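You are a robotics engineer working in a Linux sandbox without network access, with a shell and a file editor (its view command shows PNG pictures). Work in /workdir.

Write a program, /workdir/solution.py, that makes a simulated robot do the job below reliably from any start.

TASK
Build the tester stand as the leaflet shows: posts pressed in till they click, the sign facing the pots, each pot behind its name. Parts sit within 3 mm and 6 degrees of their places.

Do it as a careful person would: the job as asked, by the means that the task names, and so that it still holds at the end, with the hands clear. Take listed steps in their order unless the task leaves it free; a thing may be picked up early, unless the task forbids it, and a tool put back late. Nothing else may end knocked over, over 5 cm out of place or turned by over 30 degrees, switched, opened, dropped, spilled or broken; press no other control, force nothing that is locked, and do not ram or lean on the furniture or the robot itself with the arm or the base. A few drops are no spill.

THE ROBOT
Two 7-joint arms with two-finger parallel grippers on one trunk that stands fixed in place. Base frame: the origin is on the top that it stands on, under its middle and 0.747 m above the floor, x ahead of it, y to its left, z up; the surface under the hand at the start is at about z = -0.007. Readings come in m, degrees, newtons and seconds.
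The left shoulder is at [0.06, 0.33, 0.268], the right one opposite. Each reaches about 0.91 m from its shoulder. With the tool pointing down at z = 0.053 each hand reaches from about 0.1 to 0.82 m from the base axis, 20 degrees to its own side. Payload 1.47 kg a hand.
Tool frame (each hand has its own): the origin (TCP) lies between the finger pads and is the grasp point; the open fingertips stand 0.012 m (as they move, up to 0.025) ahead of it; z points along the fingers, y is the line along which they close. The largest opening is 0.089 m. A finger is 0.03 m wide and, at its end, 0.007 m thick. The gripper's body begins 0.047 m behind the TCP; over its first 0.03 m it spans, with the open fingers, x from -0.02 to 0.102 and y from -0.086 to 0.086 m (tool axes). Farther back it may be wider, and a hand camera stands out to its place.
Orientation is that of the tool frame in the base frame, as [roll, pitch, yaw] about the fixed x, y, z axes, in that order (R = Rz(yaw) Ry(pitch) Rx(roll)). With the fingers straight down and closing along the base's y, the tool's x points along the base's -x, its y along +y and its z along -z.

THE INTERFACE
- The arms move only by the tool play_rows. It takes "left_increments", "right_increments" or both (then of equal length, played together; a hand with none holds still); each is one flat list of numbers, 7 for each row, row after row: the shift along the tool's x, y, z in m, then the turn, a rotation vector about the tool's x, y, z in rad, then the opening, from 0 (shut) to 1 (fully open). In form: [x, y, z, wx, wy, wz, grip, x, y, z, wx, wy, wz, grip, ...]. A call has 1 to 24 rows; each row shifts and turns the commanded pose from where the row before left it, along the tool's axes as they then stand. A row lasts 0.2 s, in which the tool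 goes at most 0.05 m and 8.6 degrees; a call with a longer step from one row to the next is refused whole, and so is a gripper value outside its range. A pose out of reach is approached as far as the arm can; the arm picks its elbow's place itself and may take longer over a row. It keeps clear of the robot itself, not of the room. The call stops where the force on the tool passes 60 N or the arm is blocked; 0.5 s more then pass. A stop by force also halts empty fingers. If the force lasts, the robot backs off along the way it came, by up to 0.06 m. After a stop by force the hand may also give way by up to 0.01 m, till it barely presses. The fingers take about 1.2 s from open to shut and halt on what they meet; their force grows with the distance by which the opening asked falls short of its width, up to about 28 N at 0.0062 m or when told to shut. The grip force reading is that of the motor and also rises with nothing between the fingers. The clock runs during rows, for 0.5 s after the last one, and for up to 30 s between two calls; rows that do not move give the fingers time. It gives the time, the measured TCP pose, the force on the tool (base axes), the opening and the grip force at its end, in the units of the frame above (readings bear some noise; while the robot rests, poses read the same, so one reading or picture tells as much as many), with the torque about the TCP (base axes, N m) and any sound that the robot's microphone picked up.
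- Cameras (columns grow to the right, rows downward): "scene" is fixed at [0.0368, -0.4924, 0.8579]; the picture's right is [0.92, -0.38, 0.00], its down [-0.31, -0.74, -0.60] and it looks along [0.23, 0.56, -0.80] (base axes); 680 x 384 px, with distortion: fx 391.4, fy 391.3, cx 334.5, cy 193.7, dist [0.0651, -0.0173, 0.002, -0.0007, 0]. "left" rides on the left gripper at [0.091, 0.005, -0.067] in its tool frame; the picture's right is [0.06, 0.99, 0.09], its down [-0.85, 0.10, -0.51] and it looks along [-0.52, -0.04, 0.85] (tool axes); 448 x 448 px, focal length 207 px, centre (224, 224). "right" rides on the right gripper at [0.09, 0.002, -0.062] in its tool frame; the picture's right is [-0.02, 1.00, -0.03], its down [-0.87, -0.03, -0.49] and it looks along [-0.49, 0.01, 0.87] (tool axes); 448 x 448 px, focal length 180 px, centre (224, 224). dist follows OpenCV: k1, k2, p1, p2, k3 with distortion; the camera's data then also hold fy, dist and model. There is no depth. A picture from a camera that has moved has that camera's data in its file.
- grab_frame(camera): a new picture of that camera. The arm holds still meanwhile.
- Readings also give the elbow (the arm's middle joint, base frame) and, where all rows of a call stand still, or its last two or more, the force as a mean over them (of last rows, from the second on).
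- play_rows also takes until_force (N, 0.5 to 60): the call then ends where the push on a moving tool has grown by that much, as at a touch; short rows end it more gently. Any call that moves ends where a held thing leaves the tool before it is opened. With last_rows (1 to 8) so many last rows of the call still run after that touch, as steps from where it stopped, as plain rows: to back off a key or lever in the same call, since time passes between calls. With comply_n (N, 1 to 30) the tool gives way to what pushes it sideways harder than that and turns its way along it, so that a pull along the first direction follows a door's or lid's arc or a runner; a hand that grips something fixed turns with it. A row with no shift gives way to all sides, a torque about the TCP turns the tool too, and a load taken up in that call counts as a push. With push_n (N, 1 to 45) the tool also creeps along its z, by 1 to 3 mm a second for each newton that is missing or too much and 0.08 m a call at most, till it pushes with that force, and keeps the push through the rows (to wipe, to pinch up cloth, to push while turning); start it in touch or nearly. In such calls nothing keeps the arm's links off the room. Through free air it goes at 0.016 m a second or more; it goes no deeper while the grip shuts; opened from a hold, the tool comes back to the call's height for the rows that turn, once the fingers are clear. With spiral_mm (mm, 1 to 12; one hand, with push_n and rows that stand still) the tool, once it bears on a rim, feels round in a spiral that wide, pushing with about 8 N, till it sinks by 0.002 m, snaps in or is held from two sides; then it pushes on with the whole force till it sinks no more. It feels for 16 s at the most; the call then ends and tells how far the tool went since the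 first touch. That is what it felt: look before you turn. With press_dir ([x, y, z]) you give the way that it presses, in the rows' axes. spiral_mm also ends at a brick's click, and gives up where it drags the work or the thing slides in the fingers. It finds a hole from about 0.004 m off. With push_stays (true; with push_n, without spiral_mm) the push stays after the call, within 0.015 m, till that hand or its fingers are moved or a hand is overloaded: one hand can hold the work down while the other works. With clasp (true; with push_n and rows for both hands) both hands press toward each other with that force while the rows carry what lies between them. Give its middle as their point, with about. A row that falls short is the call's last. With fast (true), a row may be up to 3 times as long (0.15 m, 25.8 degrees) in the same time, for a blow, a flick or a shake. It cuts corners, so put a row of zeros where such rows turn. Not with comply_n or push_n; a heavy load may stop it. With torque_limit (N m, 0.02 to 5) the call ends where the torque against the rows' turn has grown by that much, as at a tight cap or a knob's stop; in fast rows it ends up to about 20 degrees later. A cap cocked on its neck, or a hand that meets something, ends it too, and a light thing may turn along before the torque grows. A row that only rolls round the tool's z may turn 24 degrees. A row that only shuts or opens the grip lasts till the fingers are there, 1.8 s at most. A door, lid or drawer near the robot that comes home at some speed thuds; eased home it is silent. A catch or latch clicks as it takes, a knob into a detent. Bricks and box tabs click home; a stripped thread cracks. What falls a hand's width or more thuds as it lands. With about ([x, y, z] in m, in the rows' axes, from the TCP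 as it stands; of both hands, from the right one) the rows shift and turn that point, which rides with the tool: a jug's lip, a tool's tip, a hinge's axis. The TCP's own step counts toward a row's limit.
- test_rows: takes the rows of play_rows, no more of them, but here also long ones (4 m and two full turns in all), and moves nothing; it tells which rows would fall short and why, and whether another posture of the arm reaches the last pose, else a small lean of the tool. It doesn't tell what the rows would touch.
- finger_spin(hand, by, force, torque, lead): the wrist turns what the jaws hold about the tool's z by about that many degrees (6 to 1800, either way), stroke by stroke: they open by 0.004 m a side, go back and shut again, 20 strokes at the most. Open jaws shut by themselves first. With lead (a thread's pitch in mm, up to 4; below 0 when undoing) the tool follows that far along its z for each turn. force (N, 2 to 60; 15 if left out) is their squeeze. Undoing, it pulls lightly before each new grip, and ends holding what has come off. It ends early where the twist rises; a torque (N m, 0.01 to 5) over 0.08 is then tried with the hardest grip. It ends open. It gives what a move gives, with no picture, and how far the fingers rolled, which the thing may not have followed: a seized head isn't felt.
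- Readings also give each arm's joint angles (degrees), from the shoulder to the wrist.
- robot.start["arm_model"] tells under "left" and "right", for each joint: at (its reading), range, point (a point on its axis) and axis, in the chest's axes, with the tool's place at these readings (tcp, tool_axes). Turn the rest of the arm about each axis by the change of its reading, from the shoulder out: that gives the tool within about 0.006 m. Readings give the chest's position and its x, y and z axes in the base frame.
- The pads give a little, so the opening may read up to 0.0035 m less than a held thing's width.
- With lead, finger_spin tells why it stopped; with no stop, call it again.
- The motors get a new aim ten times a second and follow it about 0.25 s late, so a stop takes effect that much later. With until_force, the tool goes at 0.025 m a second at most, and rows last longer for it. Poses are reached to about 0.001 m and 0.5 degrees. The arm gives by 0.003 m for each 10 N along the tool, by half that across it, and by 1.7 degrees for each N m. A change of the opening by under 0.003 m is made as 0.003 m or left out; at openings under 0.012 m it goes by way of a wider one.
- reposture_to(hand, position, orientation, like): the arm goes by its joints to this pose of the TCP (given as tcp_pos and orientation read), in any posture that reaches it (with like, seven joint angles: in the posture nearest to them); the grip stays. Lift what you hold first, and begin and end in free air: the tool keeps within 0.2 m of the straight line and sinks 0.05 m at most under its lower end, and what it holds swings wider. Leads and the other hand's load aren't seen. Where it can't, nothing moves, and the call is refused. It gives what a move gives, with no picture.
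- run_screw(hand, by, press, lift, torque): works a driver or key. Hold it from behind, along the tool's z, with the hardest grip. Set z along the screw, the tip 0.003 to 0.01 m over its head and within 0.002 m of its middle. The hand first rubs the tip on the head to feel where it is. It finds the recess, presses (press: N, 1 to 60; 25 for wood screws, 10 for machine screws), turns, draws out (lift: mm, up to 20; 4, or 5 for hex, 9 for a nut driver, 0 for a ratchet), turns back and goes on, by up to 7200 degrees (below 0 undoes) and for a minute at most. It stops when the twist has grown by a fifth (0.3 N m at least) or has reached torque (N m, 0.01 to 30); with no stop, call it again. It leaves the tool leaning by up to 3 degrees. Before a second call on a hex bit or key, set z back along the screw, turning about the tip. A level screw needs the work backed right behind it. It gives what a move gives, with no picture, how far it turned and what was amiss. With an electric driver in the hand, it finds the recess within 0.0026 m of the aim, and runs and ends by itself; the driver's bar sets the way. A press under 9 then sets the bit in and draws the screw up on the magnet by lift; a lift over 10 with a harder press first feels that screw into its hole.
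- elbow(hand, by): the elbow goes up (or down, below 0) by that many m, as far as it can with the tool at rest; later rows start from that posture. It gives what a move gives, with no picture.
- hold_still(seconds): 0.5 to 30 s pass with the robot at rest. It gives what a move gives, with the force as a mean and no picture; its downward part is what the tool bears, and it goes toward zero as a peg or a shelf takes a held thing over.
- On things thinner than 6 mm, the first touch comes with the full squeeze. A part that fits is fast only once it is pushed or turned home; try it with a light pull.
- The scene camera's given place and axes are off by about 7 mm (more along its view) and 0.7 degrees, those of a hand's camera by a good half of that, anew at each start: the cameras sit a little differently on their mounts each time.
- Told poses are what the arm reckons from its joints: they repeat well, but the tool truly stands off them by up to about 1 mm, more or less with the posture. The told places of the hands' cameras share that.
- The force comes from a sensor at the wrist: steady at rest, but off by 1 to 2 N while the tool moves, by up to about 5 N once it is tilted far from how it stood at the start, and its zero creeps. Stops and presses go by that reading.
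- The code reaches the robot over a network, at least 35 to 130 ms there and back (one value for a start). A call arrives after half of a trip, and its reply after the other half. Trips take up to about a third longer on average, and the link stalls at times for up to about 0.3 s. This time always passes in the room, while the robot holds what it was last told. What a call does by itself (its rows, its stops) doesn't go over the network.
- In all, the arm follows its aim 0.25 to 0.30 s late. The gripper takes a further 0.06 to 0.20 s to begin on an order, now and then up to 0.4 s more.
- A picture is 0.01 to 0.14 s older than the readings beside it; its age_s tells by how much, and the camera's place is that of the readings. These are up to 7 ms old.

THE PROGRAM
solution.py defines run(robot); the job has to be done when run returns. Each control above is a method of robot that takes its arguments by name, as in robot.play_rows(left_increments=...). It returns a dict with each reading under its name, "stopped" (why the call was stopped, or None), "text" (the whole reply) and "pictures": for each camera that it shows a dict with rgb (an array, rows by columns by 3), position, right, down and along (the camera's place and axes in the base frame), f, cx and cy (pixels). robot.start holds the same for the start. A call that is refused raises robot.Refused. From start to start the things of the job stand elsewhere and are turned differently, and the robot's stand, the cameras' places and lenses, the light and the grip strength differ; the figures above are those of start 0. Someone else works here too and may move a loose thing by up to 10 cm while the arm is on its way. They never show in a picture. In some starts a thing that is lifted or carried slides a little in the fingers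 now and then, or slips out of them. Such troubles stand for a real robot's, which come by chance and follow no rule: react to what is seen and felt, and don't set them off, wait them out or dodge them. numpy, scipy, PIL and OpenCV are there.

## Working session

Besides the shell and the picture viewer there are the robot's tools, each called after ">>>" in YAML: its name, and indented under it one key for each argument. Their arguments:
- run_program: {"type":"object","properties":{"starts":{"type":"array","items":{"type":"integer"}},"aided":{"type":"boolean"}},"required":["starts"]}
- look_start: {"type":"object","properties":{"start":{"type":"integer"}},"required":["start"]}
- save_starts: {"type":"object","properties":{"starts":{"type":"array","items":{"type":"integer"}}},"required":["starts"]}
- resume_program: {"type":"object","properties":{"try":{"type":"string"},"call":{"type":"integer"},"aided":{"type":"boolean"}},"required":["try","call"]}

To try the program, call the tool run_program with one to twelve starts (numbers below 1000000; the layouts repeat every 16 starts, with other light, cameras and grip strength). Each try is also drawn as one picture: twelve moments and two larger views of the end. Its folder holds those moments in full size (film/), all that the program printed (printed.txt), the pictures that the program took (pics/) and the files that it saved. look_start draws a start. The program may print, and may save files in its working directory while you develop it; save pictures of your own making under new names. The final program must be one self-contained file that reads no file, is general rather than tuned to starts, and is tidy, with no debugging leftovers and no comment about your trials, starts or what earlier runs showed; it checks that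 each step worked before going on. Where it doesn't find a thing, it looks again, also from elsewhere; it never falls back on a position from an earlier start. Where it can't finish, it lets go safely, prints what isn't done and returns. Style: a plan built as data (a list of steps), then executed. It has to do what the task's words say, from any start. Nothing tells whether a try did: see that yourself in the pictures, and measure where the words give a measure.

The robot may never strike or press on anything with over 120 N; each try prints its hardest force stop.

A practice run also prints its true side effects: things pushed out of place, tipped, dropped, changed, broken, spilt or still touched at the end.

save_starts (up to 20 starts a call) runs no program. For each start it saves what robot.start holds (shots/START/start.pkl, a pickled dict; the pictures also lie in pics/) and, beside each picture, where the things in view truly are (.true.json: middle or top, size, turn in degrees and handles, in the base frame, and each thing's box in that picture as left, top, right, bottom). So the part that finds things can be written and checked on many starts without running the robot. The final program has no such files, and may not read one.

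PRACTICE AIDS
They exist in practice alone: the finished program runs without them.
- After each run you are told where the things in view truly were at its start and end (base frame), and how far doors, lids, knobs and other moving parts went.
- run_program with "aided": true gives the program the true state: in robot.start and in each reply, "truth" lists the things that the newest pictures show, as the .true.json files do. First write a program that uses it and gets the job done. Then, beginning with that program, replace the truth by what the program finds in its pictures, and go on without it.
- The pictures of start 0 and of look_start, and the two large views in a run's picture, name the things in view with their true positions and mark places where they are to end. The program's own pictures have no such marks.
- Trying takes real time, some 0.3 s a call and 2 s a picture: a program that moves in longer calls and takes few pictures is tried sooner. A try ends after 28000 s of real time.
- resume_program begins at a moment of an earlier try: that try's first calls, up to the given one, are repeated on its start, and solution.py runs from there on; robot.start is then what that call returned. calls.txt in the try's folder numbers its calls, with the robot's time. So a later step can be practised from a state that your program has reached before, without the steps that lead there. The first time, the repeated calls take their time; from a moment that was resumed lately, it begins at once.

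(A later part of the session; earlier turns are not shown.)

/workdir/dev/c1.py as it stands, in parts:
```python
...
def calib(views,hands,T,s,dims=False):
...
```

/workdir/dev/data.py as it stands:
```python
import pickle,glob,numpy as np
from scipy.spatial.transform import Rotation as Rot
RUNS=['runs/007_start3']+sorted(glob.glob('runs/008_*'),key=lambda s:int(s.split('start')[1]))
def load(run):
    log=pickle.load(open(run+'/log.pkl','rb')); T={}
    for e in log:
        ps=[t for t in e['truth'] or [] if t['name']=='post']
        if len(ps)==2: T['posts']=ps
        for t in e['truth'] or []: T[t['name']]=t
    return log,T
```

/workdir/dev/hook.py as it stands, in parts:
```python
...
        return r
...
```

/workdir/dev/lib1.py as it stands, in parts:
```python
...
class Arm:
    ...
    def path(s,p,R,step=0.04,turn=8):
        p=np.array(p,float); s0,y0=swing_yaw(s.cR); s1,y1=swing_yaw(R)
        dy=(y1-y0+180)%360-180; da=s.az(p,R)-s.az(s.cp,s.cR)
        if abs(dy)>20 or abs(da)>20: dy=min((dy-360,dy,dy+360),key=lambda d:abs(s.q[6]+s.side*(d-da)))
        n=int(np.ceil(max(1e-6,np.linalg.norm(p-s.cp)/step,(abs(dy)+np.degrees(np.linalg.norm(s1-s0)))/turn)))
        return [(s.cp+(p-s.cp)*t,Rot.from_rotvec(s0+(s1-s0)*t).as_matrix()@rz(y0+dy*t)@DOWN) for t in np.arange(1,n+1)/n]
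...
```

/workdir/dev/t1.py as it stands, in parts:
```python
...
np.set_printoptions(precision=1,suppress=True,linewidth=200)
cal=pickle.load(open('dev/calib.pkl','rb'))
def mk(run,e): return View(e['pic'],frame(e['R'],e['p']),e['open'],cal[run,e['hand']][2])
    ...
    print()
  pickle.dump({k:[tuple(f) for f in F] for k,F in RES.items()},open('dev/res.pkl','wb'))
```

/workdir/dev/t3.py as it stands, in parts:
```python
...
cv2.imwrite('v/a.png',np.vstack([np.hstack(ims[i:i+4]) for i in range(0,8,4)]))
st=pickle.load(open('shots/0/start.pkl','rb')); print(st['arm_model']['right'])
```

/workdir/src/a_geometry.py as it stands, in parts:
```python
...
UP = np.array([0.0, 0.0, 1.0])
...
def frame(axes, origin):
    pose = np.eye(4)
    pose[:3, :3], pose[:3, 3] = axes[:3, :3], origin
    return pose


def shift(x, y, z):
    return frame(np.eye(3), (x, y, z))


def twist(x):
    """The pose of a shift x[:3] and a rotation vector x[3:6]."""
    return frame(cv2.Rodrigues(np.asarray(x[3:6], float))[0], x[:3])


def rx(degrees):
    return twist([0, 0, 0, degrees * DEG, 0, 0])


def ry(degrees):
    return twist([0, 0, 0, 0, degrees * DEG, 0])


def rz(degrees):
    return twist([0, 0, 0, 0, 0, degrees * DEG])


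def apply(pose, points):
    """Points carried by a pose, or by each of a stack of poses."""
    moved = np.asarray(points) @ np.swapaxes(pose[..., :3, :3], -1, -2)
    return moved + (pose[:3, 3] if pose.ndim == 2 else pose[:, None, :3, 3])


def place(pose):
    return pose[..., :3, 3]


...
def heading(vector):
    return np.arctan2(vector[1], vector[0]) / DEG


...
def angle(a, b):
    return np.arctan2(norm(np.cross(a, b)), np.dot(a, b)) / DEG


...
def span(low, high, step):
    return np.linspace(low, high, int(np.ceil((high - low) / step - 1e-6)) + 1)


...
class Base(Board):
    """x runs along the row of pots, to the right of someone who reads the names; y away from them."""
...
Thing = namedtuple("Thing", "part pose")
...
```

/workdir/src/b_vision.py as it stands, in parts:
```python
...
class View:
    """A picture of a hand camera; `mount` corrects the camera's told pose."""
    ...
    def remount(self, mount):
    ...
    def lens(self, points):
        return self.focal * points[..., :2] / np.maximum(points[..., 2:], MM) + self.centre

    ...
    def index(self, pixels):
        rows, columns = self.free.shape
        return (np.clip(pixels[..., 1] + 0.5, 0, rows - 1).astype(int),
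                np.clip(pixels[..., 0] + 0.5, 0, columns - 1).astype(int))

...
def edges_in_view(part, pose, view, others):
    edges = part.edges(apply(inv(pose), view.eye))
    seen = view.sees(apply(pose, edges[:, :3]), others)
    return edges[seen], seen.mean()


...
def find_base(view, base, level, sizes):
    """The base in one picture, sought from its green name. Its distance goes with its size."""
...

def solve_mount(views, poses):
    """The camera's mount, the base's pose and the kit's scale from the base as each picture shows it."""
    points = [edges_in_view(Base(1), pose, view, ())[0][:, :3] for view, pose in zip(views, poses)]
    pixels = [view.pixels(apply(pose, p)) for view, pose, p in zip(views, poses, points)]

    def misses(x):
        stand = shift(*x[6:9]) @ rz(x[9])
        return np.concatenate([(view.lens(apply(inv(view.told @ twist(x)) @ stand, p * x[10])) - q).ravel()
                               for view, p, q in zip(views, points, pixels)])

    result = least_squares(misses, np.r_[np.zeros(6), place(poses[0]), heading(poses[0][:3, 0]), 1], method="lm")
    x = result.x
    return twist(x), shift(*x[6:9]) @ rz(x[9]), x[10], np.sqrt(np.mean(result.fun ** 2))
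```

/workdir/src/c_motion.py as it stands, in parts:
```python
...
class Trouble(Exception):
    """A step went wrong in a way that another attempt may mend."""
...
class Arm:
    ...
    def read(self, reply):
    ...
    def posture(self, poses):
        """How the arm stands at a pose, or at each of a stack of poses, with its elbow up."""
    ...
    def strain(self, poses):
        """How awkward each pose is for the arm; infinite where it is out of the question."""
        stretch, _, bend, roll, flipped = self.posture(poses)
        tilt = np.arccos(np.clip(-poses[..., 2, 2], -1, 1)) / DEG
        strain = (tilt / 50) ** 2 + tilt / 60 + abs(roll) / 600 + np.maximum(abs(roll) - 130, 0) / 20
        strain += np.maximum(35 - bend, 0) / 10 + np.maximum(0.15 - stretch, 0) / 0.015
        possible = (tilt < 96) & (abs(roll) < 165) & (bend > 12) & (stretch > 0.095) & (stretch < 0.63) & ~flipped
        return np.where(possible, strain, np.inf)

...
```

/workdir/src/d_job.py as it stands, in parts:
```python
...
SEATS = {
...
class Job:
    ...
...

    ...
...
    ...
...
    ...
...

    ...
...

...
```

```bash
        aside = max(0, (PAD_CORNERS @ (cosine, sine)).max() - part.width / 2 + 2.5 * MM) if sideways else 0
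        for way, spin in itertools.product((1, -1) if lean else (1,), (0,) if len(part.same) > 1 else (0, 180)):
            pad = shift(along * part.k, 0, height) @ rz(spin) @ shift(way * aside, 0, 0) @ ry(way * lean)
            yield 0.5 * rank + abs(along) / 60, pad @ DOWN @ shift(0, 0, PAD_MIDDLE - fingertip(part.width))


def options(arm, part, hold, site, plays):
    """The ways in which the hand can have a part at a site in that hold, best first."""
    part_poses = site.pose @ part.same
    tools = part_poses @ hold
    costs = np.where(abs(tools[:, 2, 1]) < (0.08 if abs(site.pose[2, 2]) < 0.5 else 0.3), arm.strain(tools), np.inf)
    found = []
    for index in np.flatnonzero(costs < np.inf):
        tool, rated = tools[index], []
        for play in plays:
            boxes = hand_boxes(part.width + 2 * play)
            room = gaps(boxes, tool, site.cloud)
            body = min(room[FINGER_BOXES:].min(), gaps(boxes[10:], hold, part.cloud).min() + 4 * MM,
                       apply(tool, box_corners(boxes[FINGER_BOXES:]))[:, 2].min() - site.floor)
            fingers = room[:FINGER_BOXES].min()
            if fingers > 0.7 * MM and body > 4 * MM:
                cramp = max(0, 1 - fingers / 0.007) + max(0, 1 - body / 0.02) + 0.4 * (1 - play / plays[0])
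                rated.append(Option(costs[index] + 2.5 * cramp, tool, part.width + 2 * play))
                if cramp == 0:
                    break
        found += sorted(rated, key=lambda option: option.cost)[:1]
    return sorted(found, key=lambda option: option.cost)


def transfers(arm, part, sources, target):
    """Pairs of options for taking a part at any of the sources and setting it down at the target, best first."""
    pairs = []
    for source in sources:
        sideways = isinstance(part, Round) and min(abs(source.pose[2, 2]), abs(target.pose[2, 2])) < 0.6
        for cost, hold in sorted(holds(part, sideways), key=lambda entry: entry[0]):
            least = cost + sum(arm.strain(site.pose @ part.same @ hold).min() for site in (source, target))
            if least < min([20] + [pair[0] + 1 for pair in pairs]):
                picks = options(arm, part, hold, source, (8 * MM, 5 * MM, 3 * MM))[:4]
                puts = options(arm, part, hold, target, (3.5 * MM,))[:1] if picks else []
                pairs += [(cost + pick.cost + put.cost, pick, put) for pick in picks for put in puts]
    return [pair[1:] for pair in sorted(pairs, key=lambda pair: pair[0])]

EOF
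cat > src/d_job.py <<'EOF'

# ---------------------------------------------------------------- the job

# Where each part belongs: its host, the place of its middle over the host's top, and how deep
# it reaches below the rim that it has to pass (mm at the kit's nominal size).
Seat = namedtuple("Seat", "hand host x y z depth")
SEATS = {
    "left post": Seat("right", "base", -95, 46, 25, 11),
    "right post": Seat("right", "base", 95, 46, 25, 11),
    "shelf": Seat("left", "base", 0, 46, 56, 11),
    "sign": Seat("left", "shelf", -30, 0, 27, 12),
    "cup": Seat("right", "shelf", 52, 0, 0.5, 22),
    "lemongrass pot": Seat("right", "base", None, -26, 8, 12),
    "turmeric pot": Seat("right", "base", None, -26, 8, 12),
    "vanilla pot": Seat("right", "base", None, -26, 8, 12),
}
POSTS = ("left post", "right post")
WARM_POTS = ("turmeric pot", "vanilla pot")
STATIONS = grid((0.22, 0.36), span(-0.5, 0.5, 0.2), [0])
ATTEMPTS = 6
HOVER = 12 * MM


def shade(points, views):
    """The middle hue, saturation and value that the pictures show at the points."""
    spots = [(view, view.index(view.pixels(points))) for view in views]
    return np.median(np.vstack([view.hsv[at][view.free[at]] for view, at in spots] + [np.zeros((1, 3))]), axis=0)


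def glow(hsv):
    """Higher for turmeric's orange than for vanilla's brown."""
    return hsv[1] + hsv[2]


def lettering(sign, pose, view):
    """What share of the sign's face is much lighter than the rest; None where it is seen edge on."""
    points = apply(pose, grid(span(-45, 45, 1.5), [0], span(-8, 28, 1.5)) * sign.k)
    slant = unit(view.eye - place(pose)) @ pose[:3, 1]
    points += np.sign(slant) * sign.width / 2 * pose[:3, 1]
    at = view.index(view.pixels(points))
    if abs(slant) < 0.22 or view.free[at].mean() < 0.7:
        return None
    green = view.image[at][view.free[at], 1]
    return np.mean(green > 1.35 * np.percentile(green, 30) + 8)


class Job:
    def __init__(self, robot):
        self.robot = robot
        self.arms = {name: Arm(robot, name) for name in ("left", "right")}
        self.columns = np.vstack([ring(*arm.shoulder[:2], z, 0.065)[::3, :3]
                                  for arm in self.arms.values() for z in span(0, 0.33, 0.02)])
        self.parts, self.things, self.seats = {}, {}, dict(SEATS)
        self.glows, self.flat_spots, self.bumps = {}, [], np.zeros((0, 3))
        self.felt_home, self.clicked = set(), set()
        self.table = 0.0

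    # ---- getting about

    def others(self, *names):
        return [thing for name, thing in self.things.items() if name not in names]

    def cloud(self, *names):
        return np.vstack([cloud_of(self.others(*names)), self.bumps])

    def unfold(self, hand):
        arm = self.arms[hand]
        arm.grip = FULL_OPENING
        arm.move(frame(arm.aim, (0.36, arm.aim[1, 3], 0.29)))
        arm.unfold(frame(pointing(50 * arm.side), (0.32, 0.26 * arm.side, 0.29)))
        self.park(hand)

    def park(self, hand):
        arm = self.arms[hand]
        if not arm.parked:
            arm.travel(frame(pointing(140 * arm.side), (0.22, 0.53 * arm.side, 0.25)), self.cloud())
            arm.parked = True

    def use(self, hand):
        """That hand's arm, with the other one out of its way."""
        self.park("left" if hand == "right" else "right")
        return self.arms[hand]

    def hands_for(self, name, point):
        """The hands that can work at a point, the part's usual one first."""
        usual = self.seats[name].hand if name in self.seats else "right"
        hands = [hand for hand, arm in self.arms.items() if arm.side * point[1] > -0.32]
        return sorted(hands, key=lambda hand: hand != usual)

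    def look(self, arm, target, yaw, reach, lean=0):
        pose, cloud = arm.outlook(target, yaw, reach, lean), self.cloud()
        while gaps(hand_boxes(FULL_OPENING), pose, cloud).min() < 0.025 or pose[2, 3] < self.table + 0.125:
            pose = raised(pose, 0.01)
        arm.grip = FULL_OPENING
        arm.travel(pose, cloud)
        arm.raise_elbow()
        return arm.view()

    def look_around(self, arm, target, reach, turn=0):
        """Three pictures of a place, from three sides."""
        rolls = sorted((turn - 90, turn, turn + 90), reverse=bool(arm.roll > 0))
        return [self.look(arm, target, arm.bearing(target) + 180 + arm.side * roll, reach) for roll in rolls]

    # ---- finding things

    def calibrate(self, hand):
        """Finds the base, and with it the mount of that hand's camera."""
        arm, model = self.use(hand), Base(1)
        for y in (0.07, -0.05, 0.2, 0.07):
            views = [self.look(arm, np.array([0.26, y, 0]), 10 * arm.side, 0.33)]
            first = find_base(views[0], model, 0.011, span(0.84, 1.16, 0.02))
            if first.score < LIKELY:
                continue
            middle = views[0].on_level(views[0].pixels(place(first.pose))[None], 0.0)[0]
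            views += [self.look(arm, middle, yaw * arm.side, reach, lean)
                      for yaw, reach, lean in ((10, 0.23, 0), (90, 0.25, -25), (90, 0.23, 15), (180, 0.23, 0))]
            finds = [(view, find_base(view, model, 0.011, span(0.84, 1.16, 0.02))) for view in views]
            finds = [(view, found.pose) for view, found in finds if found.score > 0.6]
            if len(finds) >= 4:
                mount, pose, scale, misfit = solve_mount(*zip(*finds))
                if misfit < 0.45:
                    break
        else:
            raise Trouble("the base was not found")
        arm.mount = mount
        for view in views:
            view.remount(mount)
        if not self.parts:
            self.learn_kit(views, pose, scale)
        self.things["base"] = Thing(self.parts["base"], pose)

    def learn_kit(self, views, pose, scale):
        """Sizes the parts like the base, and reads from it which name stands where."""
        base, post, warm = Base(scale), Post(scale, DARK_BROWN), Pot(scale, ORANGE_BROWN)
        self.parts = {"base": base, "shelf": Shelf(scale), "sign": Sign(scale), "lemongrass pot": Pot(scale, GREEN),
                      **dict.fromkeys(WARM_POTS, warm), "cup": Cup(scale, GREY), **dict.fromkeys(POSTS, post)}
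        self.holder = Holder(scale)
        self.table = pose[2, 3] - base.half
        self.things["leaflet"] = find_leaflet(views, self.table)
        names = {x: shade(apply(pose, base.k * grid(span(x - 31, x + 31, 2), (y - 7, y + 7), [9])), views)
                 for x, y, _, _ in base.prints_mm}
        green = min(names, key=lambda x: abs(names[x][0] - 110))
        brown, orange = sorted(set(names) - {green}, key=lambda x: glow(names[x]))
        for name, x in (("lemongrass pot", green), ("turmeric pot", orange), ("vanilla pot", brown)):
            self.seats[name] = SEATS[name]._replace(x=x)

    def survey(self, hand):
        """Looks over the tray on that hand's side of the base."""
        arm = self.use(hand)
        middle = place(self.things["base"].pose) + (0.03, 0.28 * arm.side, 0)
        self.recognise(self.look_around(arm, middle, 0.28), middle, 0.2)

    def recognise(self, views, middle, radius):
        """Brings what is known of the things around a place up to date."""
        for name, part in self.parts.items():
            if name in self.things and norm((place(self.things[name].pose) - middle)[:2]) < radius:
                self.confirm(name, views)
        if "base" not in self.things:
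            level = self.table + 2 * self.parts["base"].half
            found = max((find_base(view, self.parts["base"], level, np.ones(1)) for view in views), key=lambda f: f.score)
            if found.score > LIKELY:
                self.things["base"] = Thing(self.parts["base"], found.pose)
                self.confirm("base", views)
        spots = middle[:2] + grid(*[span(-radius, radius, 3 * MM)] * 2)
        spots = spots[(spots[:, 0] > 0.06) & (apply(inv(self.things["leaflet"].pose), np.c_[spots, spots[:, 0]])[:, 1] < 0.2)]
        for part in dict.fromkeys(self.parts.values()):
            missing = [name for name in self.seats if self.parts[name] is part and name not in self.things]
            if missing:
                found = [f.pose for f in search(part, views, spots, self.table, self.others(), len(missing))
                         if f.score > CREDIBLE][:len(missing)]
                for name, pose in zip(missing, sorted(found, key=lambda pose: -abs(pose[2, 2]))):
                    self.note(name, pose, views)
        if all(name in self.things for name in WARM_POTS) and self.glows["turmeric pot"] < self.glows["vanilla pot"]:
            for record in (self.things, self.glows):
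                record["turmeric pot"], record["vanilla pot"] = record["vanilla pot"], record["turmeric pot"]

    def confirm(self, name, views):
        """Fits a thing anew where the pictures show its place, and forgets it if it isn't there."""
        part, pose = self.things[name]
        others = self.others(name)
        if sum(edges_in_view(part, pose, view, others)[1] for view in views) > 1.3:
            found = settle(part, pose, views, others, (4, 3))
            if found.score > LIKELY:
                self.note(name, found.pose, views)
            else:
                del self.things[name]

    def note(self, name, pose, views):
        part = self.parts[name]
        if name in WARM_POTS:
            self.glows[name] = glow(shade(apply(pose, part.skin), views))
        if name == "sign":
            faces = [((view.eye - place(pose)) @ pose[:3, 1] < 0, lettering(part, pose, view)) for view in views]
            votes = [(share - 0.04) * (1 if front else -1) for front, share in faces if share is not None]
            pose = pose @ rz(180 * (sum(votes) < 0))
        if isinstance(part, (Pot, Cup)) and pose[2, 2] > 0.999 and pose[2, 3] - part.half < self.table + 8 * MM:
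            if not self.in_seat(name, pose):
                self.flat_spots.append(place(raised(pose, -part.half)))
        self.things[name] = Thing(part, pose)

    def inspect(self, name, near=None):
        """Takes a close look at a thing; if it isn't where it was, looks for it from there outward."""
        near = place(self.things[name].pose) if name in self.things else self.last_seen.get(name, STATIONS[0])
        stations = [near * (1, 1, 0), *sorted(STATIONS, key=lambda station: norm(station - near))]
        for count, station in enumerate(stations):
            if name in self.things:
                middle = self.last_seen[name] = place(self.things[name].pose)
                views = self.look_around(self.use(self.hands_for(name, middle)[0]), middle, 0.2)
                self.recognise(views, middle, 0.14)
                if name in self.things and norm(place(self.things[name].pose) - middle) < 0.05:
                    return views
            if name not in self.things:
                arm = self.use(self.hands_for(name, station)[0])
                self.recognise(self.look_around(arm, station, 0.28, 25 * (-1) ** count), station, 0.2)
        raise Trouble(f"the {name} was not found")

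    def find_holders(self, views, middle):
        """Notes the posts' blocks around a place, which the fingers have to keep off."""
        spots = middle[:2] + grid(*[span(-0.08, 0.08, 2 * MM)] * 2)
        finds = search(self.holder, views, spots, self.table, self.others(), 2)
        blocks = [f.pose for f in finds if f.score > CREDIBLE]
        blocks += [raised(pose, self.table + 0.013 - pose[2, 3]) for part, pose in self.others()
                   if isinstance(part, Post) and abs(pose[2, 2]) > 0.9 and pose[2, 3] > self.table + part.half + 7 * MM]
        return cloud_of([Thing(self.holder, pose) for pose in blocks])

    # ---- moving things

    def seat_pose(self, name):
        seat = self.seats[name]
        part, pose = self.things[seat.host]
        return pose @ shift(seat.x * part.k, seat.y * part.k, part.half + seat.z * part.k)

    def in_seat(self, name, pose):
        """Whether a part that is seen at this pose sits in its place."""
        if self.seats[name].host not in self.things:
            return False
        part, off = self.parts[name], inv(self.seat_pose(name)) @ pose
        if isinstance(part, Round):
            turn = angle(off[:3, 2] * (np.sign(off[2, 2]) if part.reversible else 1), UP)
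        else:
            turn = distance(np.eye(4), off)[1]
        felt = name in self.felt_home
        return norm(off[:2, 3]) < 3 * MM and abs(off[2, 3]) < (6 if felt else 3) * MM and turn < 6

    def goals(self, name):
        """Where to take a part: its seat, else a flat spot on which it can be gripped anew."""
        part, pose = self.things[name]
        yield self.seat_pose(name)
        if isinstance(part, Round):
            base, base_pose = self.things["base"]
            spots = self.flat_spots + [apply(base_pose, (0, 42 * base.k, base.half))]
            spots = [spot for spot in spots if norm(spot - place(pose)) > 0.04]
            lying = [rz(a) @ ry(90) for a in (0, 45, 90, 135)]
            ways = ([] if part.reversible else [shift(0, 0, part.half)]) + [raised(turn, part.radius) for turn in lying]
            box = np.array([[part.cloud.min(0), part.cloud.max(0)]])
            for way, spot in itertools.product(ways, spots[::-1]):
                if gaps(box, shift(*spot) @ way, self.cloud(name, "base")).min() > 0.01:
                    yield shift(*spot) @ way

    def site(self, name, pose, more=np.zeros((0, 3))):
        return Site(pose, np.vstack([self.cloud(name), self.columns, more]), self.table + 0.012)

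    def choose(self, name, holders):
        """The arm, the grip and the goal for a part's next move."""
        part, pose = self.things[name]
        poses = [pose]
        if isinstance(part, Round):
            ends = [pose, pose @ rx(180)] if part.reversible else [pose]
            poses = [frame(rz(heading(end[:3, 2])) @ ry(angle(end[:3, 2], UP)), place(end)) for end in ends]
        for index, goal in enumerate(self.goals(name)):
            for hand in self.hands_for(name, place(pose)):
                pairs = transfers(self.arms[hand], part, [self.site(name, pose, holders) for pose in poses], self.site(name, goal))
                for pick, put in pairs[:10]:
                    arm = self.use(hand)
                    way = arm.arch(arm.aim, pick.tool, arm.roll, pick.tool[2, 3] + 0.1)
                    way += arm.arch(pick.tool, put.tool, arm.posture(pick.tool).roll, put.tool[2, 3] + 0.07)
                    if arm.reaches(way):
                        source = min(poses, key=lambda pose: pose[:3, 2] @ (pick.tool @ inv(put.tool) @ goal)[:3, 2] * -1)
                        self.things[name] = Thing(part, source)
                        return arm, pick, goal if index else None
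        raise Trouble(f"no way was found to grip the {name}")

    def check_still_there(self, arm, name):
        part, pose = self.things[name]
        score, share = agreement(part, pose, arm.view(), self.others(name), 2.1)
        if share > 0.15 and score < 0.45:
            raise Trouble(f"the {name} has moved")

    def pick(self, arm, name, option):
        """Grips a part and gives its pose in the tool frame."""
        part, pose = self.things[name]
        arm.grip = option.opening
        lift = max(0.06, cloud_of([self.things[name]])[:, 2].max() + 0.05 - option.tool[2, 3])
        arm.travel(raised(option.tool, lift), self.cloud())
        arm.steady(raised(option.tool, lift - 0.015))
        self.check_still_there(arm, name)
        if arm.lower(arm.aim[2, 3] - option.tool[2, 3], 6, 4):
            short = arm.pose[2, 3] - option.tool[2, 3]
            if short > 4.5 * MM:
                tips = grid((-10 * MM, 10 * MM), np.array([-0.5, 0.5]) * (arm.opening + 6 * MM), [fingertip(arm.opening)])
                self.bumps = np.vstack([self.bumps, apply(arm.pose, tips)])
                raise Trouble(f"the fingers met something beside the {name}")
            arm.rise(1.5 * MM)
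        self.check_still_there(arm, name)
        arm.open_to(0)
        if not self.holds(arm, name):
            arm.open_to(option.opening)
            raise Trouble(f"the fingers missed the {name}")
        return centred(part, inv(arm.pose) @ pose)

    def holds(self, arm, name):
        width = self.parts[name].width
        return max(0.4 * width, width - 4 * MM) < arm.opening < width + 4 * MM

    def put(self, arm, name, held, stopover):
        """Carries a held part to its seat, or to a stopover, and lowers it there."""
        part, seat = self.parts[name], self.seats[name]
        depth = 0 if stopover is not None else seat.depth * part.k
        over = None
        for attempt in range(6):
            goal = self.seat_pose(name) if stopover is None else stopover
            if over is None:
                tools = [option.tool for option in options(arm, part, inv(held), self.site(name, goal), (3.5 * MM,))]
                tool = next((tool for tool in tools[:8] if arm.reaches(arm.arch(arm.aim, tool, arm.roll, tool[2, 3] + 0.07))), None)
                if tool is None:
                    raise Trouble(f"the {name} can't be set down as it is held")
                over = tool
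                arm.travel(raised(tool, depth + HOVER), self.cloud(name), Thing(part, held))
            if not self.holds(arm, name):
                raise Trouble(f"the {name} slipped out")
            view = arm.view()
            held = in_hand(part, held, view)
            self.things[name] = Thing(part, arm.pose @ held)
            if stopover is None:
                host, pose = self.things[seat.host]
                pose = fit(host, pose, [view], (3, 3, 0.01, 0.01, 0.01, 1), self.others(seat.host), (5, 4, 3, 2))
                self.things[seat.host] = Thing(host, pose)
                goal = self.seat_pose(name)
            tool = min(goal @ part.same @ inv(held), key=lambda tool: distance(tool, arm.pose)[1])
            arm.steady(raised(tool, depth + 5 * MM))
            arm.lower(depth + 9 * MM, 4, 2)
            if arm.pose[2, 3] - tool[2, 3] > 0.6 * depth > 0 and attempt:
                arm.play([arm.aim] * 6, push_n=10, spiral_mm=4, press_dir=(-arm.aim[2, :3]).tolist())
                arm.aim = arm.pose
            if not depth or arm.pose[2, 3] - tool[2, 3] < (5.5 if name in POSTS else 3.5) * MM:
                self.things[name] = Thing(part, arm.pose @ held)
                return
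            arm.rise(tool[2, 3] + depth + HOVER - arm.pose[2, 3])
        raise Trouble(f"the {name} doesn't go into its place")

    def let_go(self, arm, name):
        """Sets down whatever the hand still holds right below it, opens and backs off upward."""
        if arm.grip == 0 and self.holds(arm, name):
            arm.lower(arm.pose[2, 3] - self.table, 4, 4)
        self.release(arm, name)

    def release(self, arm, name):
        if arm.grip == 0:
            arm.open_to(self.parts[name].width + 7 * MM)
        arm.rise(0.06)

    def mount(self, name):
        """Brings a part to its seat, and sees that it sits there."""
        for attempt in range(ATTEMPTS + 1):
            if self.seats[name].host not in self.things:
                self.inspect(self.seats[name].host)
            views = self.inspect(name)
            part, pose = self.things[name]
            if self.in_seat(name, pose):
                self.bumps = np.zeros((0, 3))
                return
            self.felt_home.discard(name)
            if attempt == ATTEMPTS:
                raise Trouble(f"the {name} is not in its place")
            lying = isinstance(part, Round) and abs(pose[2, 2]) < 0.6
            arm, option, stopover = self.choose(name, self.find_holders(views, place(pose)) if lying else np.zeros((0, 3)))
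            clicks = arm.clicks
            try:
                self.put(arm, name, self.pick(arm, name, option), stopover)
                self.felt_home.add(name)
                self.release(arm, name)
            except Trouble as trouble:
                print(f"{trouble}; looking again")
                self.let_go(arm, name)
            if arm.clicks > clicks:
                self.clicked.add(name)

    def press(self, name):
        """Presses a post home with the shut fingertips, till it clicks."""
        arm = self.use(self.seats[name].hand)
        for _ in range(3):
            if name in self.clicked:
                return
            part, pose = self.things[name]
            top = place(self.seat_pose(name)) + UP * (part.half + fingertip(0))
            tools = spread([pointing(a) for a in range(0, 360, 10)], [top])
            room = [min(0.03, gaps(hand_boxes(0), tool, self.site(name, pose).cloud).min()) for tool in tools]
            tool = tools[np.argmin(arm.strain(tools) - 100 * np.array(room))]
            arm.grip = 0
            arm.travel(raised(tool, 0.025), self.cloud())
            arm.steady(raised(tool, 0.012))
            clicks, free_force = arm.clicks, arm.force
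            arm.lower(0.016, 4, 2)
            arm.push(free_force, 50)
            arm.rise(0.04, 5)
            if arm.clicks > clicks:
                self.clicked.add(name)
            else:
                self.mount(name)
        raise Trouble(f"the {name} did not click")


Step = namedtuple("Step", "action subject")
PLAN = [
    Step(Job.unfold, "right"),
    Step(Job.unfold, "left"),
    Step(Job.calibrate, "left"),
    Step(Job.survey, "left"),
    Step(Job.calibrate, "right"),
    Step(Job.survey, "right"),
    Step(Job.mount, "left post"),
    Step(Job.press, "left post"),
    Step(Job.mount, "right post"),
    Step(Job.press, "right post"),
    Step(Job.mount, "shelf"),
    Step(Job.mount, "sign"),
    Step(Job.mount, "cup"),
    Step(Job.mount, "lemongrass pot"),
    Step(Job.mount, "turmeric pot"),
    Step(Job.mount, "vanilla pot"),
    Step(Job.park, "right"),
    Step(Job.park, "left"),
]


def run(robot):
    job = Job(robot)
    for index, (action, subject) in enumerate(PLAN):
        try:
            action(job, subject)
        except (Trouble, robot.Refused) as trouble:
            print(f"Stopped: {trouble}.")
            print("Not done:", ", ".join(f"{step.action.__name__} {step.subject}" for step in PLAN[index:]))
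            return
    print("The tester stand is built.")
EOF
python3 - <<'EOF'
p='/workdir/src/a_geometry.py'; s=open(p).read()
s=s.replace("import itertools\n","import contextlib\nimport itertools\n").replace("span(-0.55, 0.55, 0.04)","span(-0.6, 0.6, 0.04)")
open(p,'w').write(s)
p='/workdir/src/d_job.py'; s=open(p).read()
s=s.replace("self.felt_home, self.clicked = set(), set()","self.felt_home, self.clicked, self.last_seen = set(), set(), {}")
open(p,'w').write(s)
p='/workdir/src/b_vision.py'; s=open(p).read()
s=s.replace('''def find_leaflet(''','''def centred(part, held):
    """A part's pose in the tool frame, once the flat pads have squared it up between them."""
    if isinstance(part, Round):
        turn = swing(held[:3, 2], held[:3, 2] * (1, 0, 1))
    else:
        turn = swing(held[:3, 1], held[:3, 1] * (0, 1, 0))
    held = frame(twist([0, 0, 0, *turn]) @ held, place(held))
    return shift(0, -held[1, 3], 0) @ held


def in_hand(part, held, view):
    """The pose of a held part in the tool frame: as it was, unless the picture shows that it has slid."""
    return held


def find_leaflet(''')
open(p,'w').write(s)
EOF
cat > dev/hook.py <<'EOF'


# ======== dev hook
import pickle as _pk, time as _tm, traceback as _tb
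np.set_printoptions(precision=1, suppress=True, linewidth=220)
_LOG=[]; _VIEWS=[]; _S={'t':0,'truth':{},'job':None,'n':0}
def _f(p): return '[%s]'%' '.join('%.1f'%v for v in np.ravel(p))
def _pose(T): return '%s yaw %.1f tilt %.1f'%(_f(place(T)/MM),heading(T[:3,0]),angle(T[:3,2],UP))
def _tool(T): 
    t,y=tilt_and_yaw(T); return '%s yaw %.0f tilt %.0f'%(_f(place(T)/MM),y,norm(t)/DEG)
def _say(*a): print('%d|%.0f'%(_S['n'],_S['t']),*a)
class _Tap:
    def __init__(s,r): s.r=r; s.start=r.start; s.Refused=r.Refused
    def __getattr__(s,k):
        def call(**kw):
            try: rep=getattr(s.r,k)(**kw)
            except s.r.Refused as e:
                _LOG.append((k,kw,str(e))); _say('REFUSED',k,str(e)[:200]); raise
            _S['n']+=1; _S['t']=rep.get('t',_S['t'])
            keep=dict(rep)
            if rep.get('pictures'): keep['pictures']={c:{**p,'rgb':cv2.imencode('.png',np.asarray(p['rgb']))[1]} for c,p in rep['pictures'].items()}
            _LOG.append((k,kw,keep))
            if k=='test_rows' and 'every row is in reach' not in rep['text']: _say('  test:',rep['text'][:170].replace('\n',' '))
            if rep.get('heard'): _say('  heard',rep['heard'])
            if rep.get('stopped') and 'as was asked' not in rep['stopped']: _say('  stopped',rep['stopped'][:150])
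            if k=='grab_frame': _S['truth']=rep.get('truth')
            return rep
        return call
def _wrap(cls,name,after=None,before=None):
    old=getattr(cls,name)
    def new(*a,**k):
        if before: before(*a,**k)
        r=old(*a,**k)
        if after: after(r,*a,**k)
        return r
    new.__name__=name; setattr(cls,name,new)
_TN={'left post':'post','right post':'post','shelf':'top shelf','sign':'sign','cup':'spatula cup','base':'tester stand base','lemongrass pot':'lemongrass tester','turmeric pot':'turmeric tester','vanilla pot':'vanilla tester'}
def _err(name,T):
    c=[t for t in _S['truth'] or [] if t['name']==_TN[name]]
    if not c: return ''
    t=min(c,key=lambda t:norm(place(T)-t['centre'])); return 'ERR %s tyaw %s ttilt %s'%(_f((place(T)-t['centre'])/MM),t.get('yaw'),t.get('tilt'))
def _insp(r,j,name,*a):
    T=j.things[name].pose; off=''
    if name in j.seats and j.seats[name].host in j.things:
        o=inv(j.seat_pose(name))@T
        if norm(place(o))<.03: off='OFF %s'%_pose(o)
    _say('inspect',name,'v%d'%(len(_VIEWS)-1),off or _pose(T),'q%.2f'%judge(j.parts[name],T,r,j.others(name)).score,_err(name,T))
_wrap(Job,'inspect',_insp)
_wrap(Arm,'view',lambda r,a:_VIEWS.append((r,dict(_S['job'].things),_S['truth'])))
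_wrap(Job,'__init__',lambda r,j,*a:_S.update(job=j))
_wrap(Job,'calibrate',lambda r,j,h:_say('calibrated',h,_pose(j.things['base'].pose),'s %.4f'%(j.parts['base'].k/MM),_err('base',j.things['base'].pose)))
_wrap(Job,'survey',lambda r,j,h:_say('survey',h,'missing',[n for n in j.parts if n not in j.things and j.seats.get(n,[h])[0]==h]))
_wrap(Job,'confirm',lambda r,j,n,*a:n in j.things or _say('  LOST',n,'v%d'%(len(_VIEWS)-1)))
_wrap(Job,'choose',lambda r,j,n,*a:_say(' choose',r[0].name,_tool(r[1].tool),'cost %.1f open %.0f'%(r[1].cost,r[1].opening/MM),'' if r[2] is None else 'STOPOVER '+_pose(r[2])))
_wrap(Job,'pick',lambda r,j,arm,n,*a:_say(' picked open %.1f/%.1f'%(arm.opening/MM,j.parts[n].width/MM),'roll %.0f/%.0f'%(arm.roll,arm.posture(arm.pose).roll)))
_wrap(Arm,'lower',lambda r,a,d,*k:_say('  lower %.1f went %.1f'%(d/MM,(_S['z']-a.pose[2,3])/MM),'F',_f(a.force)),lambda a,*k:_S.update(z=a.pose[2,3]))
_wrap(Arm,'push',lambda r,a,f,*k:_say('  push went',_f((place(a.pose)-_S['p'])/MM),'F',_f(a.force-f)),lambda a,*k:_S.update(p=place(a.pose)))
_in=in_hand
def in_hand(part,held,view,*a):
    r=_in(part,held,view,*a); name=[n for n,p in _S['job'].parts.items() if p is part]
    _say('  in hand v%d'%(len(_VIEWS)-1),_tool(view.tool),'slid',_f(distance(held,r)),min((_err(n,view.tool@r) for n in name),key=len)); return r
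PLAN=[Step(getattr(Job,s.action.__name__),*s[1:]) for s in PLAN]
_run=run
def run(robot):
    try: _run(_Tap(robot))
    except Exception: print(_tb.format_exc())
    finally:
        _say('end, cpu %.0f views %d'%(_tm.process_time(),len(_VIEWS)))
        if not getattr(robot,'__dict__',{}).get('replay'): _pk.dump((robot.start,_LOG),open('log.pkl','wb')); print(' '*2000)
EOF
cat > mk.sh <<'EOF'
#!/bin/sh
# mk.sh [final]
cd /workdir; cat src/a_geometry.py src/b_vision.py src/c_motion.py src/d_job.py > solution.py
[ "$1" = final ] || cat dev/hook.py >> solution.py
python3 -c "exec(open('solution.py').read())" && wc -l solution.py
EOF
chmod +x mk.sh; ./mk.sh
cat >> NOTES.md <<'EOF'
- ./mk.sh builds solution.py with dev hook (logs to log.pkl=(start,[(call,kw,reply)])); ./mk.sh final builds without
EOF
```

```text
1503 solution.py
```

```bash
cd /workdir && export OPENBLAS_NUM_THREADS=1 && wc -l src/* && cat > dev/t5.py <<'EOF'
import sys,time,pickle; sys.path.insert(0,'dev')
from data import RUNS,load
exec(''.join(open('src/'+f).read() for f in('a_geometry.py','b_vision.py','c_motion.py','d_job.py')))
np.set_printoptions(precision=1,suppress=True,linewidth=200)
cal=pickle.load(open('dev/calib.pkl','rb')); RES=pickle.load(open('dev/res.pkl','rb'))
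class R: start=pickle.load(open('shots/0/start.pkl','rb'))
log,Tr=load(RUNS[1]); j=Job(R)
for e in log[::2]:
    p=j.arms[e['hand']].posture(frame(e['R'],e['p'])); print(e['hand'],'%.0f %.0f'%(p.bend,p.roll),e['q'][4:],p.flipped,end=' ; ')
print()
for run in RUNS:
    log,Tr=load(run); j=Job(R); B,s,_=cal[run,'right']
    vs=[View(e['pic'],frame(e['R'],e['p']),e['open'],np.eye(4)) for e in log if e['tag'] in('first','base') and e['hand']=='left']
    t=time.time(); F=[find_base(v,Base(1),.011,span(.84,1.16,.02)) for v in vs]; m,T,s2,rms=solve_mount(vs,[f.pose for f in F])
    for v in vs: v.remount(m)
    j.learn_kit(vs,T,s2); print(run[9:],'q%.2f rms%.2f ds%.3f %.1fs'%(min(f.score for f in F),rms,s2-s,time.time()-t),[j.seats[n].x for n in list(SEATS)[5:]],end=' ')
    for names,k in((POSTS,'post'),(WARM_POTS,'warm'),(['lemongrass pot'],'green'),(['cup'],'cup'),(['shelf'],'shelf'),(['sign'],'sign')):
        for n,f in zip(names,sorted(RES[run,k][:len(names)],key=lambda f:-abs(f[1][2,2]))): j.things[n]=Thing(j.parts[n],f[1])
    t=time.time()
    for n in SEATS:
        part,pose=j.things[n]; poses=[pose]
        if isinstance(part,Round):
            ends=[pose,pose@rx(180)] if part.reversible else [pose]
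            poses=[frame(rz(heading(end[:3,2]))@ry(angle(end[:3,2],UP)),place(end)) for end in ends]
        P=transfers(j.arms[SEATS[n].hand],part,[j.site(n,p) for p in poses],j.site(n,j.seat_pose(n)))
        print(n[:3],'NONE' if not P else '/'.join('%.1f'%o.cost+('@%.0f'%angle(o.tool[:3,2],-UP) if o.tool[2,2]>-.99 else '') for o in P[0]),end=' ')
        j.things[n]=Thing(part,j.seat_pose(n))
    print('%.0fs'%(time.time()-t))
EOF
python3 dev/t5.py
```

```text
  354 src/a_geometry.py
  346 src/b_vision.py
  289 src/c_motion.py
  445 src/d_job.py
 1434 total
left 82 -115 [7.4, 69.6, -122.2] False ; left 48 -67 [41.6, 39.7, -78.7] False ; left 61 63 [21.9, 51.2, 45.0] False ; left 86 -96 [-20.4, 78.1, -74.9] False ; left 78 -55 [-20.3, 68.6, -37.4] False ; right 61 -111 [5.6, 48.3, -115.5] False ; right 78 -22 [-15.9, 67.0, -13.2] False ; right 84 20 [12.5, 72.8, 8.0] False ; right 59 -102 [-8.2, 46.7, -95.3] False ; 
start3 q0.98 rms0.09 ds0.006 1.3s [-75, 0, 75] Traceback (most recent call last):
  File "/workdir/dev/t5.py", line 25, in <module>
    P=transfers(j.arms[SEATS[n].hand],part,[j.site(n,p) for p in poses],j.site(n,j.seat_pose(n)))
                                                                                 ~~~~~~~~~~~^^^
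  File "<string>", line 1219, in seat_pose
KeyError: 'base'
```

```bash
cd /workdir && export OPENBLAS_NUM_THREADS=1 && python3 - <<'EOF'
p='src/c_motion.py'; s=open(p).read()
s=s.replace("np.maximum(35 - bend, 0) / 10","np.maximum(45 - bend, 0) / 10").replace("(bend > 12)","(bend > 24)")
open(p,'w').write(s)
p='src/b_vision.py'; s=open(p).read()
a=s.index('def solve_mount')
s=s[:a]+'''def solve_mount(sightings, scale=None):
    """A camera's mount, the base's pose and (unless given) the kit's scale, from pictures of the base."""
    views = [view for view, _ in sightings]
    points = [edges_in_view(Base(1), pose, view, ())[0][:, :3] for view, pose in sightings]
    pixels = [view.pixels(apply(pose, p)) for (view, pose), p in zip(sightings, points)]

    def misses(x):
        stand = shift(*x[6:9]) @ rz(x[9])
        return np.concatenate([(view.lens(apply(inv(view.told @ twist(x)) @ stand, p * (scale or x[10]))) - q).ravel()
                               for view, p, q in zip(views, points, pixels)])

    pose = sightings[0][1]
    result = least_squares(misses, np.r_[np.zeros(6), place(pose), heading(pose[:3, 0]), 1], method="lm")
    x = result.x
    return Calibration(twist(x), shift(*x[6:9]) @ rz(x[9]), scale or x[10], np.sqrt(np.mean(result.fun ** 2)))

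'''
s=s.replace('def solve_mount(','Calibration = namedtuple("Calibration", "mount pose scale misfit")\n\n\ndef solve_mount(')
open(p,'w').write(s)
p='src/d_job.py'; s=open(p).read()
s=s.replace('''    def calibrate(self, hand):
        """Finds the base, and with it the mount of that hand's camera."""''','''    def sight_base(self, hand):
        """Takes pictures of the base from several sides, till they agree on where it is."""''')
a=s.index("            if len(finds) >= 4:"); b=s.index("        base, post, warm =")
s=s[:a]+'''            if len(finds) >= 4 and solve_mount(finds).misfit < 0.45:
                self.sightings[hand] = finds
                return
        raise Trouble("the base was not found")

    def measure(self, name):
        """Calibrates the cameras on the base, sizes the parts like it and reads which name stands where."""
        scale = np.mean([solve_mount(sightings).scale for sightings in self.sightings.values()])
        for hand, sightings in self.sightings.items():
            self.arms[hand].mount, pose, _, _ = solve_mount(sightings, scale)
            views = [view for view, _ in sightings]
            for view in views:
                view.remount(self.arms[hand].mount)
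'''+s[b:]
s=s.replace('''        self.things["leaflet"] = find_leaflet''','''        self.things[name] = Thing(base, pose)
        self.things["leaflet"] = find_leaflet''')
s=s.replace('''        for name, x in (("lemongrass pot", green), ("turmeric pot", orange), ("vanilla pot", brown)):
            self.seats[name] = SEATS[name]._replace(x=x)''','''        for pot, x in (("lemongrass pot", green), ("turmeric pot", orange), ("vanilla pot", brown)):
            self.seats[pot] = SEATS[pot]._replace(x=x)''')
s=s.replace("        self.table = 0.0\n","        self.sightings, self.table = {}, 0.0\n")
s=s.replace('''    Step(Job.unfold, "right"),
    Step(Job.unfold, "left"),
    Step(Job.calibrate, "left"),
    Step(Job.survey, "left"),
    Step(Job.calibrate, "right"),
''','''    Step(Job.unfold, "left"),
    Step(Job.unfold, "right"),
    Step(Job.sight_base, "right"),
    Step(Job.sight_base, "left"),
    Step(Job.measure, "base"),
    Step(Job.survey, "left"),
''')
s=s.replace('''0.26 * arm.side, 0.29)))
        self.park(hand)
''','''0.26 * arm.side, 0.29)))
''')
open(p,'w').write(s)
p='dev/hook.py'; s=open(p).read()
s=s.replace("_wrap(Job,'calibrate'","_wrap(Job,'measure'")
open(p,'w').write(s)
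p='dev/t5.py'; s=open(p).read()
a=s.index("    vs=[View"); b=s.index("    for names,k")
s=s[:a]+'''    for h in('right','left'):
        vs=[View(e['pic'],frame(e['R'],e['p']),e['open'],np.eye(4)) for e in log if e['tag'] in('first','base') and e['hand']==h]
        j.sightings[h]=[(v,find_base(v,Base(1),.011,span(.84,1.16,.02)).pose) for v in vs]
    j.measure('base'); print(run[9:],'ds%.3f'%(j.parts['base'].k*1e3-Tr['tester stand base']['size'][0]*4),[j.seats[n].x for n in list(SEATS)[5:]]==[-75,0,75],end=' ')
'''+s[b:]
s=s.replace("for e in log[::2]:","for e in []:")
open(p,'w').write(s)
EOF
python3 dev/t5.py; python3 - <<'EOF'
import pickle,numpy as np
for i in range(0,36,3):
    s=pickle.load(open(f'/workdir/shots/{i}/start.pkl','rb')); print(i,*[(np.round(s[h+'_tcp_pos'],2).tolist(),round(s[h+'_orientation'][2]),round(s[h+'_joint angles'][6])) for h in('left','right')])
EOF
```

```text
start3 ds-0.002 True lef 0.2/0.0 rig 1.4@20/4.5@70 she 0.4@16/1.4@16 sig 0.2/0.1 cup 0.4@16/0.7@16 lem 0.2/0.3 tur 0.4@16/0.6@16 van 0.4@16/0.8@16 11s
start0 ds-0.001 True lef 0.2/0.2 rig 0.2/0.2 she 0.4@14/1.5 sig 0.2/0.1 cup 0.3/0.3 lem 0.4@16/0.5@16 tur 0.4@16/1.3@16 van 0.6@24/1.2@24 9s
start1 ds0.016 True lef 0.1/0.2 rig 0.8@20/4.3@70 she 1.4@9/0.8@16 sig 0.1/0.1 cup 0.2@9/0.9 lem 0.2/0.3 tur 0.4/0.4 van 0.4@16/0.7@16 12s
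start2 ds-0.003 True lef 0.0/0.0 rig 0.0/0.0 she 0.3@11/0.4@16 sig 0.1/0.1 cup 0.4@16/0.6@16 lem 0.2/0.3 tur 0.2/0.3 van 0.6/0.3 9s
start4 ds-0.002 True lef 0.3/0.0 rig 0.2/0.0 she 0.7/0.4 sig 0.1/0.1 cup 0.4/0.9 lem 0.2/0.5 tur 0.3/0.3 van NONE 8s
start5 ds-0.001 True lef 0.2/0.2 rig 0.1/0.2 she 0.4@16/0.9@16 sig 0.1/0.1 cup 0.6@24/1.6@24 lem 0.2/0.4 tur 0.2/0.7 van 0.4@16/0.7@16 8s
start7 ds0.002 True lef 0.2/0.2 rig 4.2@55/1.3@35 she 0.4/0.7 sig 0.3/0.1 cup 0.4/0.4 lem 0.2/0.4 tur 0.2/0.7 van 0.4@16/0.9@16 10s
start9 ds-0.001 True lef 0.3/0.2 rig 0.2/0.2 she 0.2/0.8 sig 0.1/0.1 cup 0.3/0.4 lem 0.2/0.4 tur 0.7@24/0.8@24 van 0.4@10/1.1@16 10s
start10 ds-0.000 True lef 0.2/0.0 rig NONE she 0.9@13/0.5@16 sig 0.1/0.1 cup 0.4@16/0.7@16 lem 0.4/1.6 tur 0.2/0.3 van 0.2/0.6 10s
start11 ds-0.003 True lef 0.1/0.0 rig 0.1/0.2 she 5.0@13/0.6 sig 0.2/0.1 cup 0.4@16/0.6@16 lem 0.4@16/0.5@16 tur 0.6@24/1.0@24 van 0.4@16/1.0@16 7s
start12 ds0.014 True lef 0.2/0.2 rig 0.6@20/4.7@70 she 0.6@16/0.4@16 sig 0.2/0.1 cup 0.2@9/0.5 lem 0.5@16/0.5@16 tur 0.4@16/1.3@16 van 0.6@23/1.2@24 10s
start13 ds-0.001 True lef 0.3/0.0 rig 0.2/0.2 she 0.5@16/0.4@16 sig 0.2/0.1 cup 0.4/0.5 lem 0.4@16/0.5@16 tur 0.4@16/1.0@16 van 0.4@16/1.2@16 8s
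start15 ds0.001 True lef 0.2/0.2 rig 0.2/0.2 she 0.5@16/0.4@16 sig 0.2/0.1 cup 0.4@16/0.5@16 lem 0.4@15/0.5@16 tur 0.4@16/1.1@16 van 0.4@16/1.3@16 9s
0 ([0.45, 0.1, 0.27], -180, -150) ([0.46, -0.27, 0.26], -180, -148)
3 ([0.38, 0.08, 0.31], 180, -141) ([0.42, -0.2, 0.27], 180, -146)
6 ([0.39, 0.04, 0.33], -180, -140) ([0.43, -0.26, 0.29], -180, -137)
9 ([0.41, 0.22, 0.3], -180, -143) ([0.43, -0.18, 0.25], 180, -146)
12 ([0.51, 0.1, 0.27], 180, -152) ([0.53, -0.35, 0.27], -180, -143)
15 ([0.46, -0.0, 0.28], 180, -139) ([0.45, -0.44, 0.24], -180, 150)
18 ([0.35, 0.3, 0.32], 180, -146) ([0.46, -0.01, 0.26], -180, -140)
21 ([0.36, 0.15, 0.34], -180, -138) ([0.36, -0.15, 0.33], -180, -139)
24 ([0.34, 0.19, 0.35], 180, -136) ([0.37, -0.14, 0.33], 180, -139)
27 ([0.46, 0.04, 0.22], 180, -143) ([0.43, -0.46, 0.29], -180, 146)
30 ([0.5, 0.01, 0.24], -180, -141) ([0.35, -0.3, 0.34], -180, -137)
33 ([0.38, 0.31, 0.34], -180, -160) ([0.46, -0.07, 0.25], -180, -147)
```

```bash
cd /workdir && export OPENBLAS_NUM_THREADS=1 && python3 - <<'EOF'
import sys; sys.path.insert(0,'dev')
from t1 import *
for r in('runs/008_start1','runs/008_start12'):
    log,Tr=load(r); print(Tr['tester stand base']['size'],Tr['top shelf']['size'],cal[r,'left'][1],cal[r,'right'][1])
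ims=[]
for r in (4,10,7,12,1,11):
    run='runs/008_start%d'%r; log,Tr=load(run)
    e=[e for e in log if e['tag']=='tray' and e['hand']==('right' if r!=11 else 'left')][0]; ims.append(e['pic']['rgb'][:340,24:424,::-1])
    print(r,Tr['vanilla tester']['centre'],[(p['centre'],p['yaw'],p['tilt']) for p in Tr['posts']],Tr['top shelf']['centre'])
cv2.imwrite('v/a.png',np.vstack([np.hstack(ims[i:i+3]) for i in (0,3)]))
EOF
```

```text
[0.251, 0.157, 0.018] [0.231, 0.052, 0.012] 1.0109446355027951 1.0052003082896679
[0.233, 0.145, 0.017] [0.214, 0.048, 0.011] 0.9343356040898918 0.931774851028037
4 [0.208, -0.22, 0.018] [([0.33, -0.066, 0.041], -93.0, 0), ([0.326, -0.135, 0.041], -93.0, 0)] [0.184, 0.501, 0.013]
10 [0.368, -0.112, 0.017] [([0.349, -0.018, 0.008], 105.0, 90), ([0.352, -0.058, 0.039], -80.0, 0)] [0.157, 0.533, 0.014]
7 [0.333, -0.238, 0.017] [([0.333, -0.107, 0.032], -120.0, 0), ([0.381, -0.17, 0.01], -178.0, 95)] [0.242, 0.44, 0.014]
12 [0.319, -0.334, 0.015] [([0.334, -0.219, 0.029], -56.0, 0), ([0.377, -0.246, 0.01], 135.0, 99)] [0.268, 0.36, 0.013]
1 [0.282, -0.133, 0.016] [([0.343, -0.053, 0.007], -117.0, 90), ([0.378, -0.115, 0.037], -84.0, 0)] [0.145, 0.48, 0.013]
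11 [0.333, -0.367, 0.023] [([0.317, -0.23, 0.044], -87.0, 0), ([0.32, -0.296, 0.044], 133.0, 0)] [0.211, 0.341, 0.021]
```

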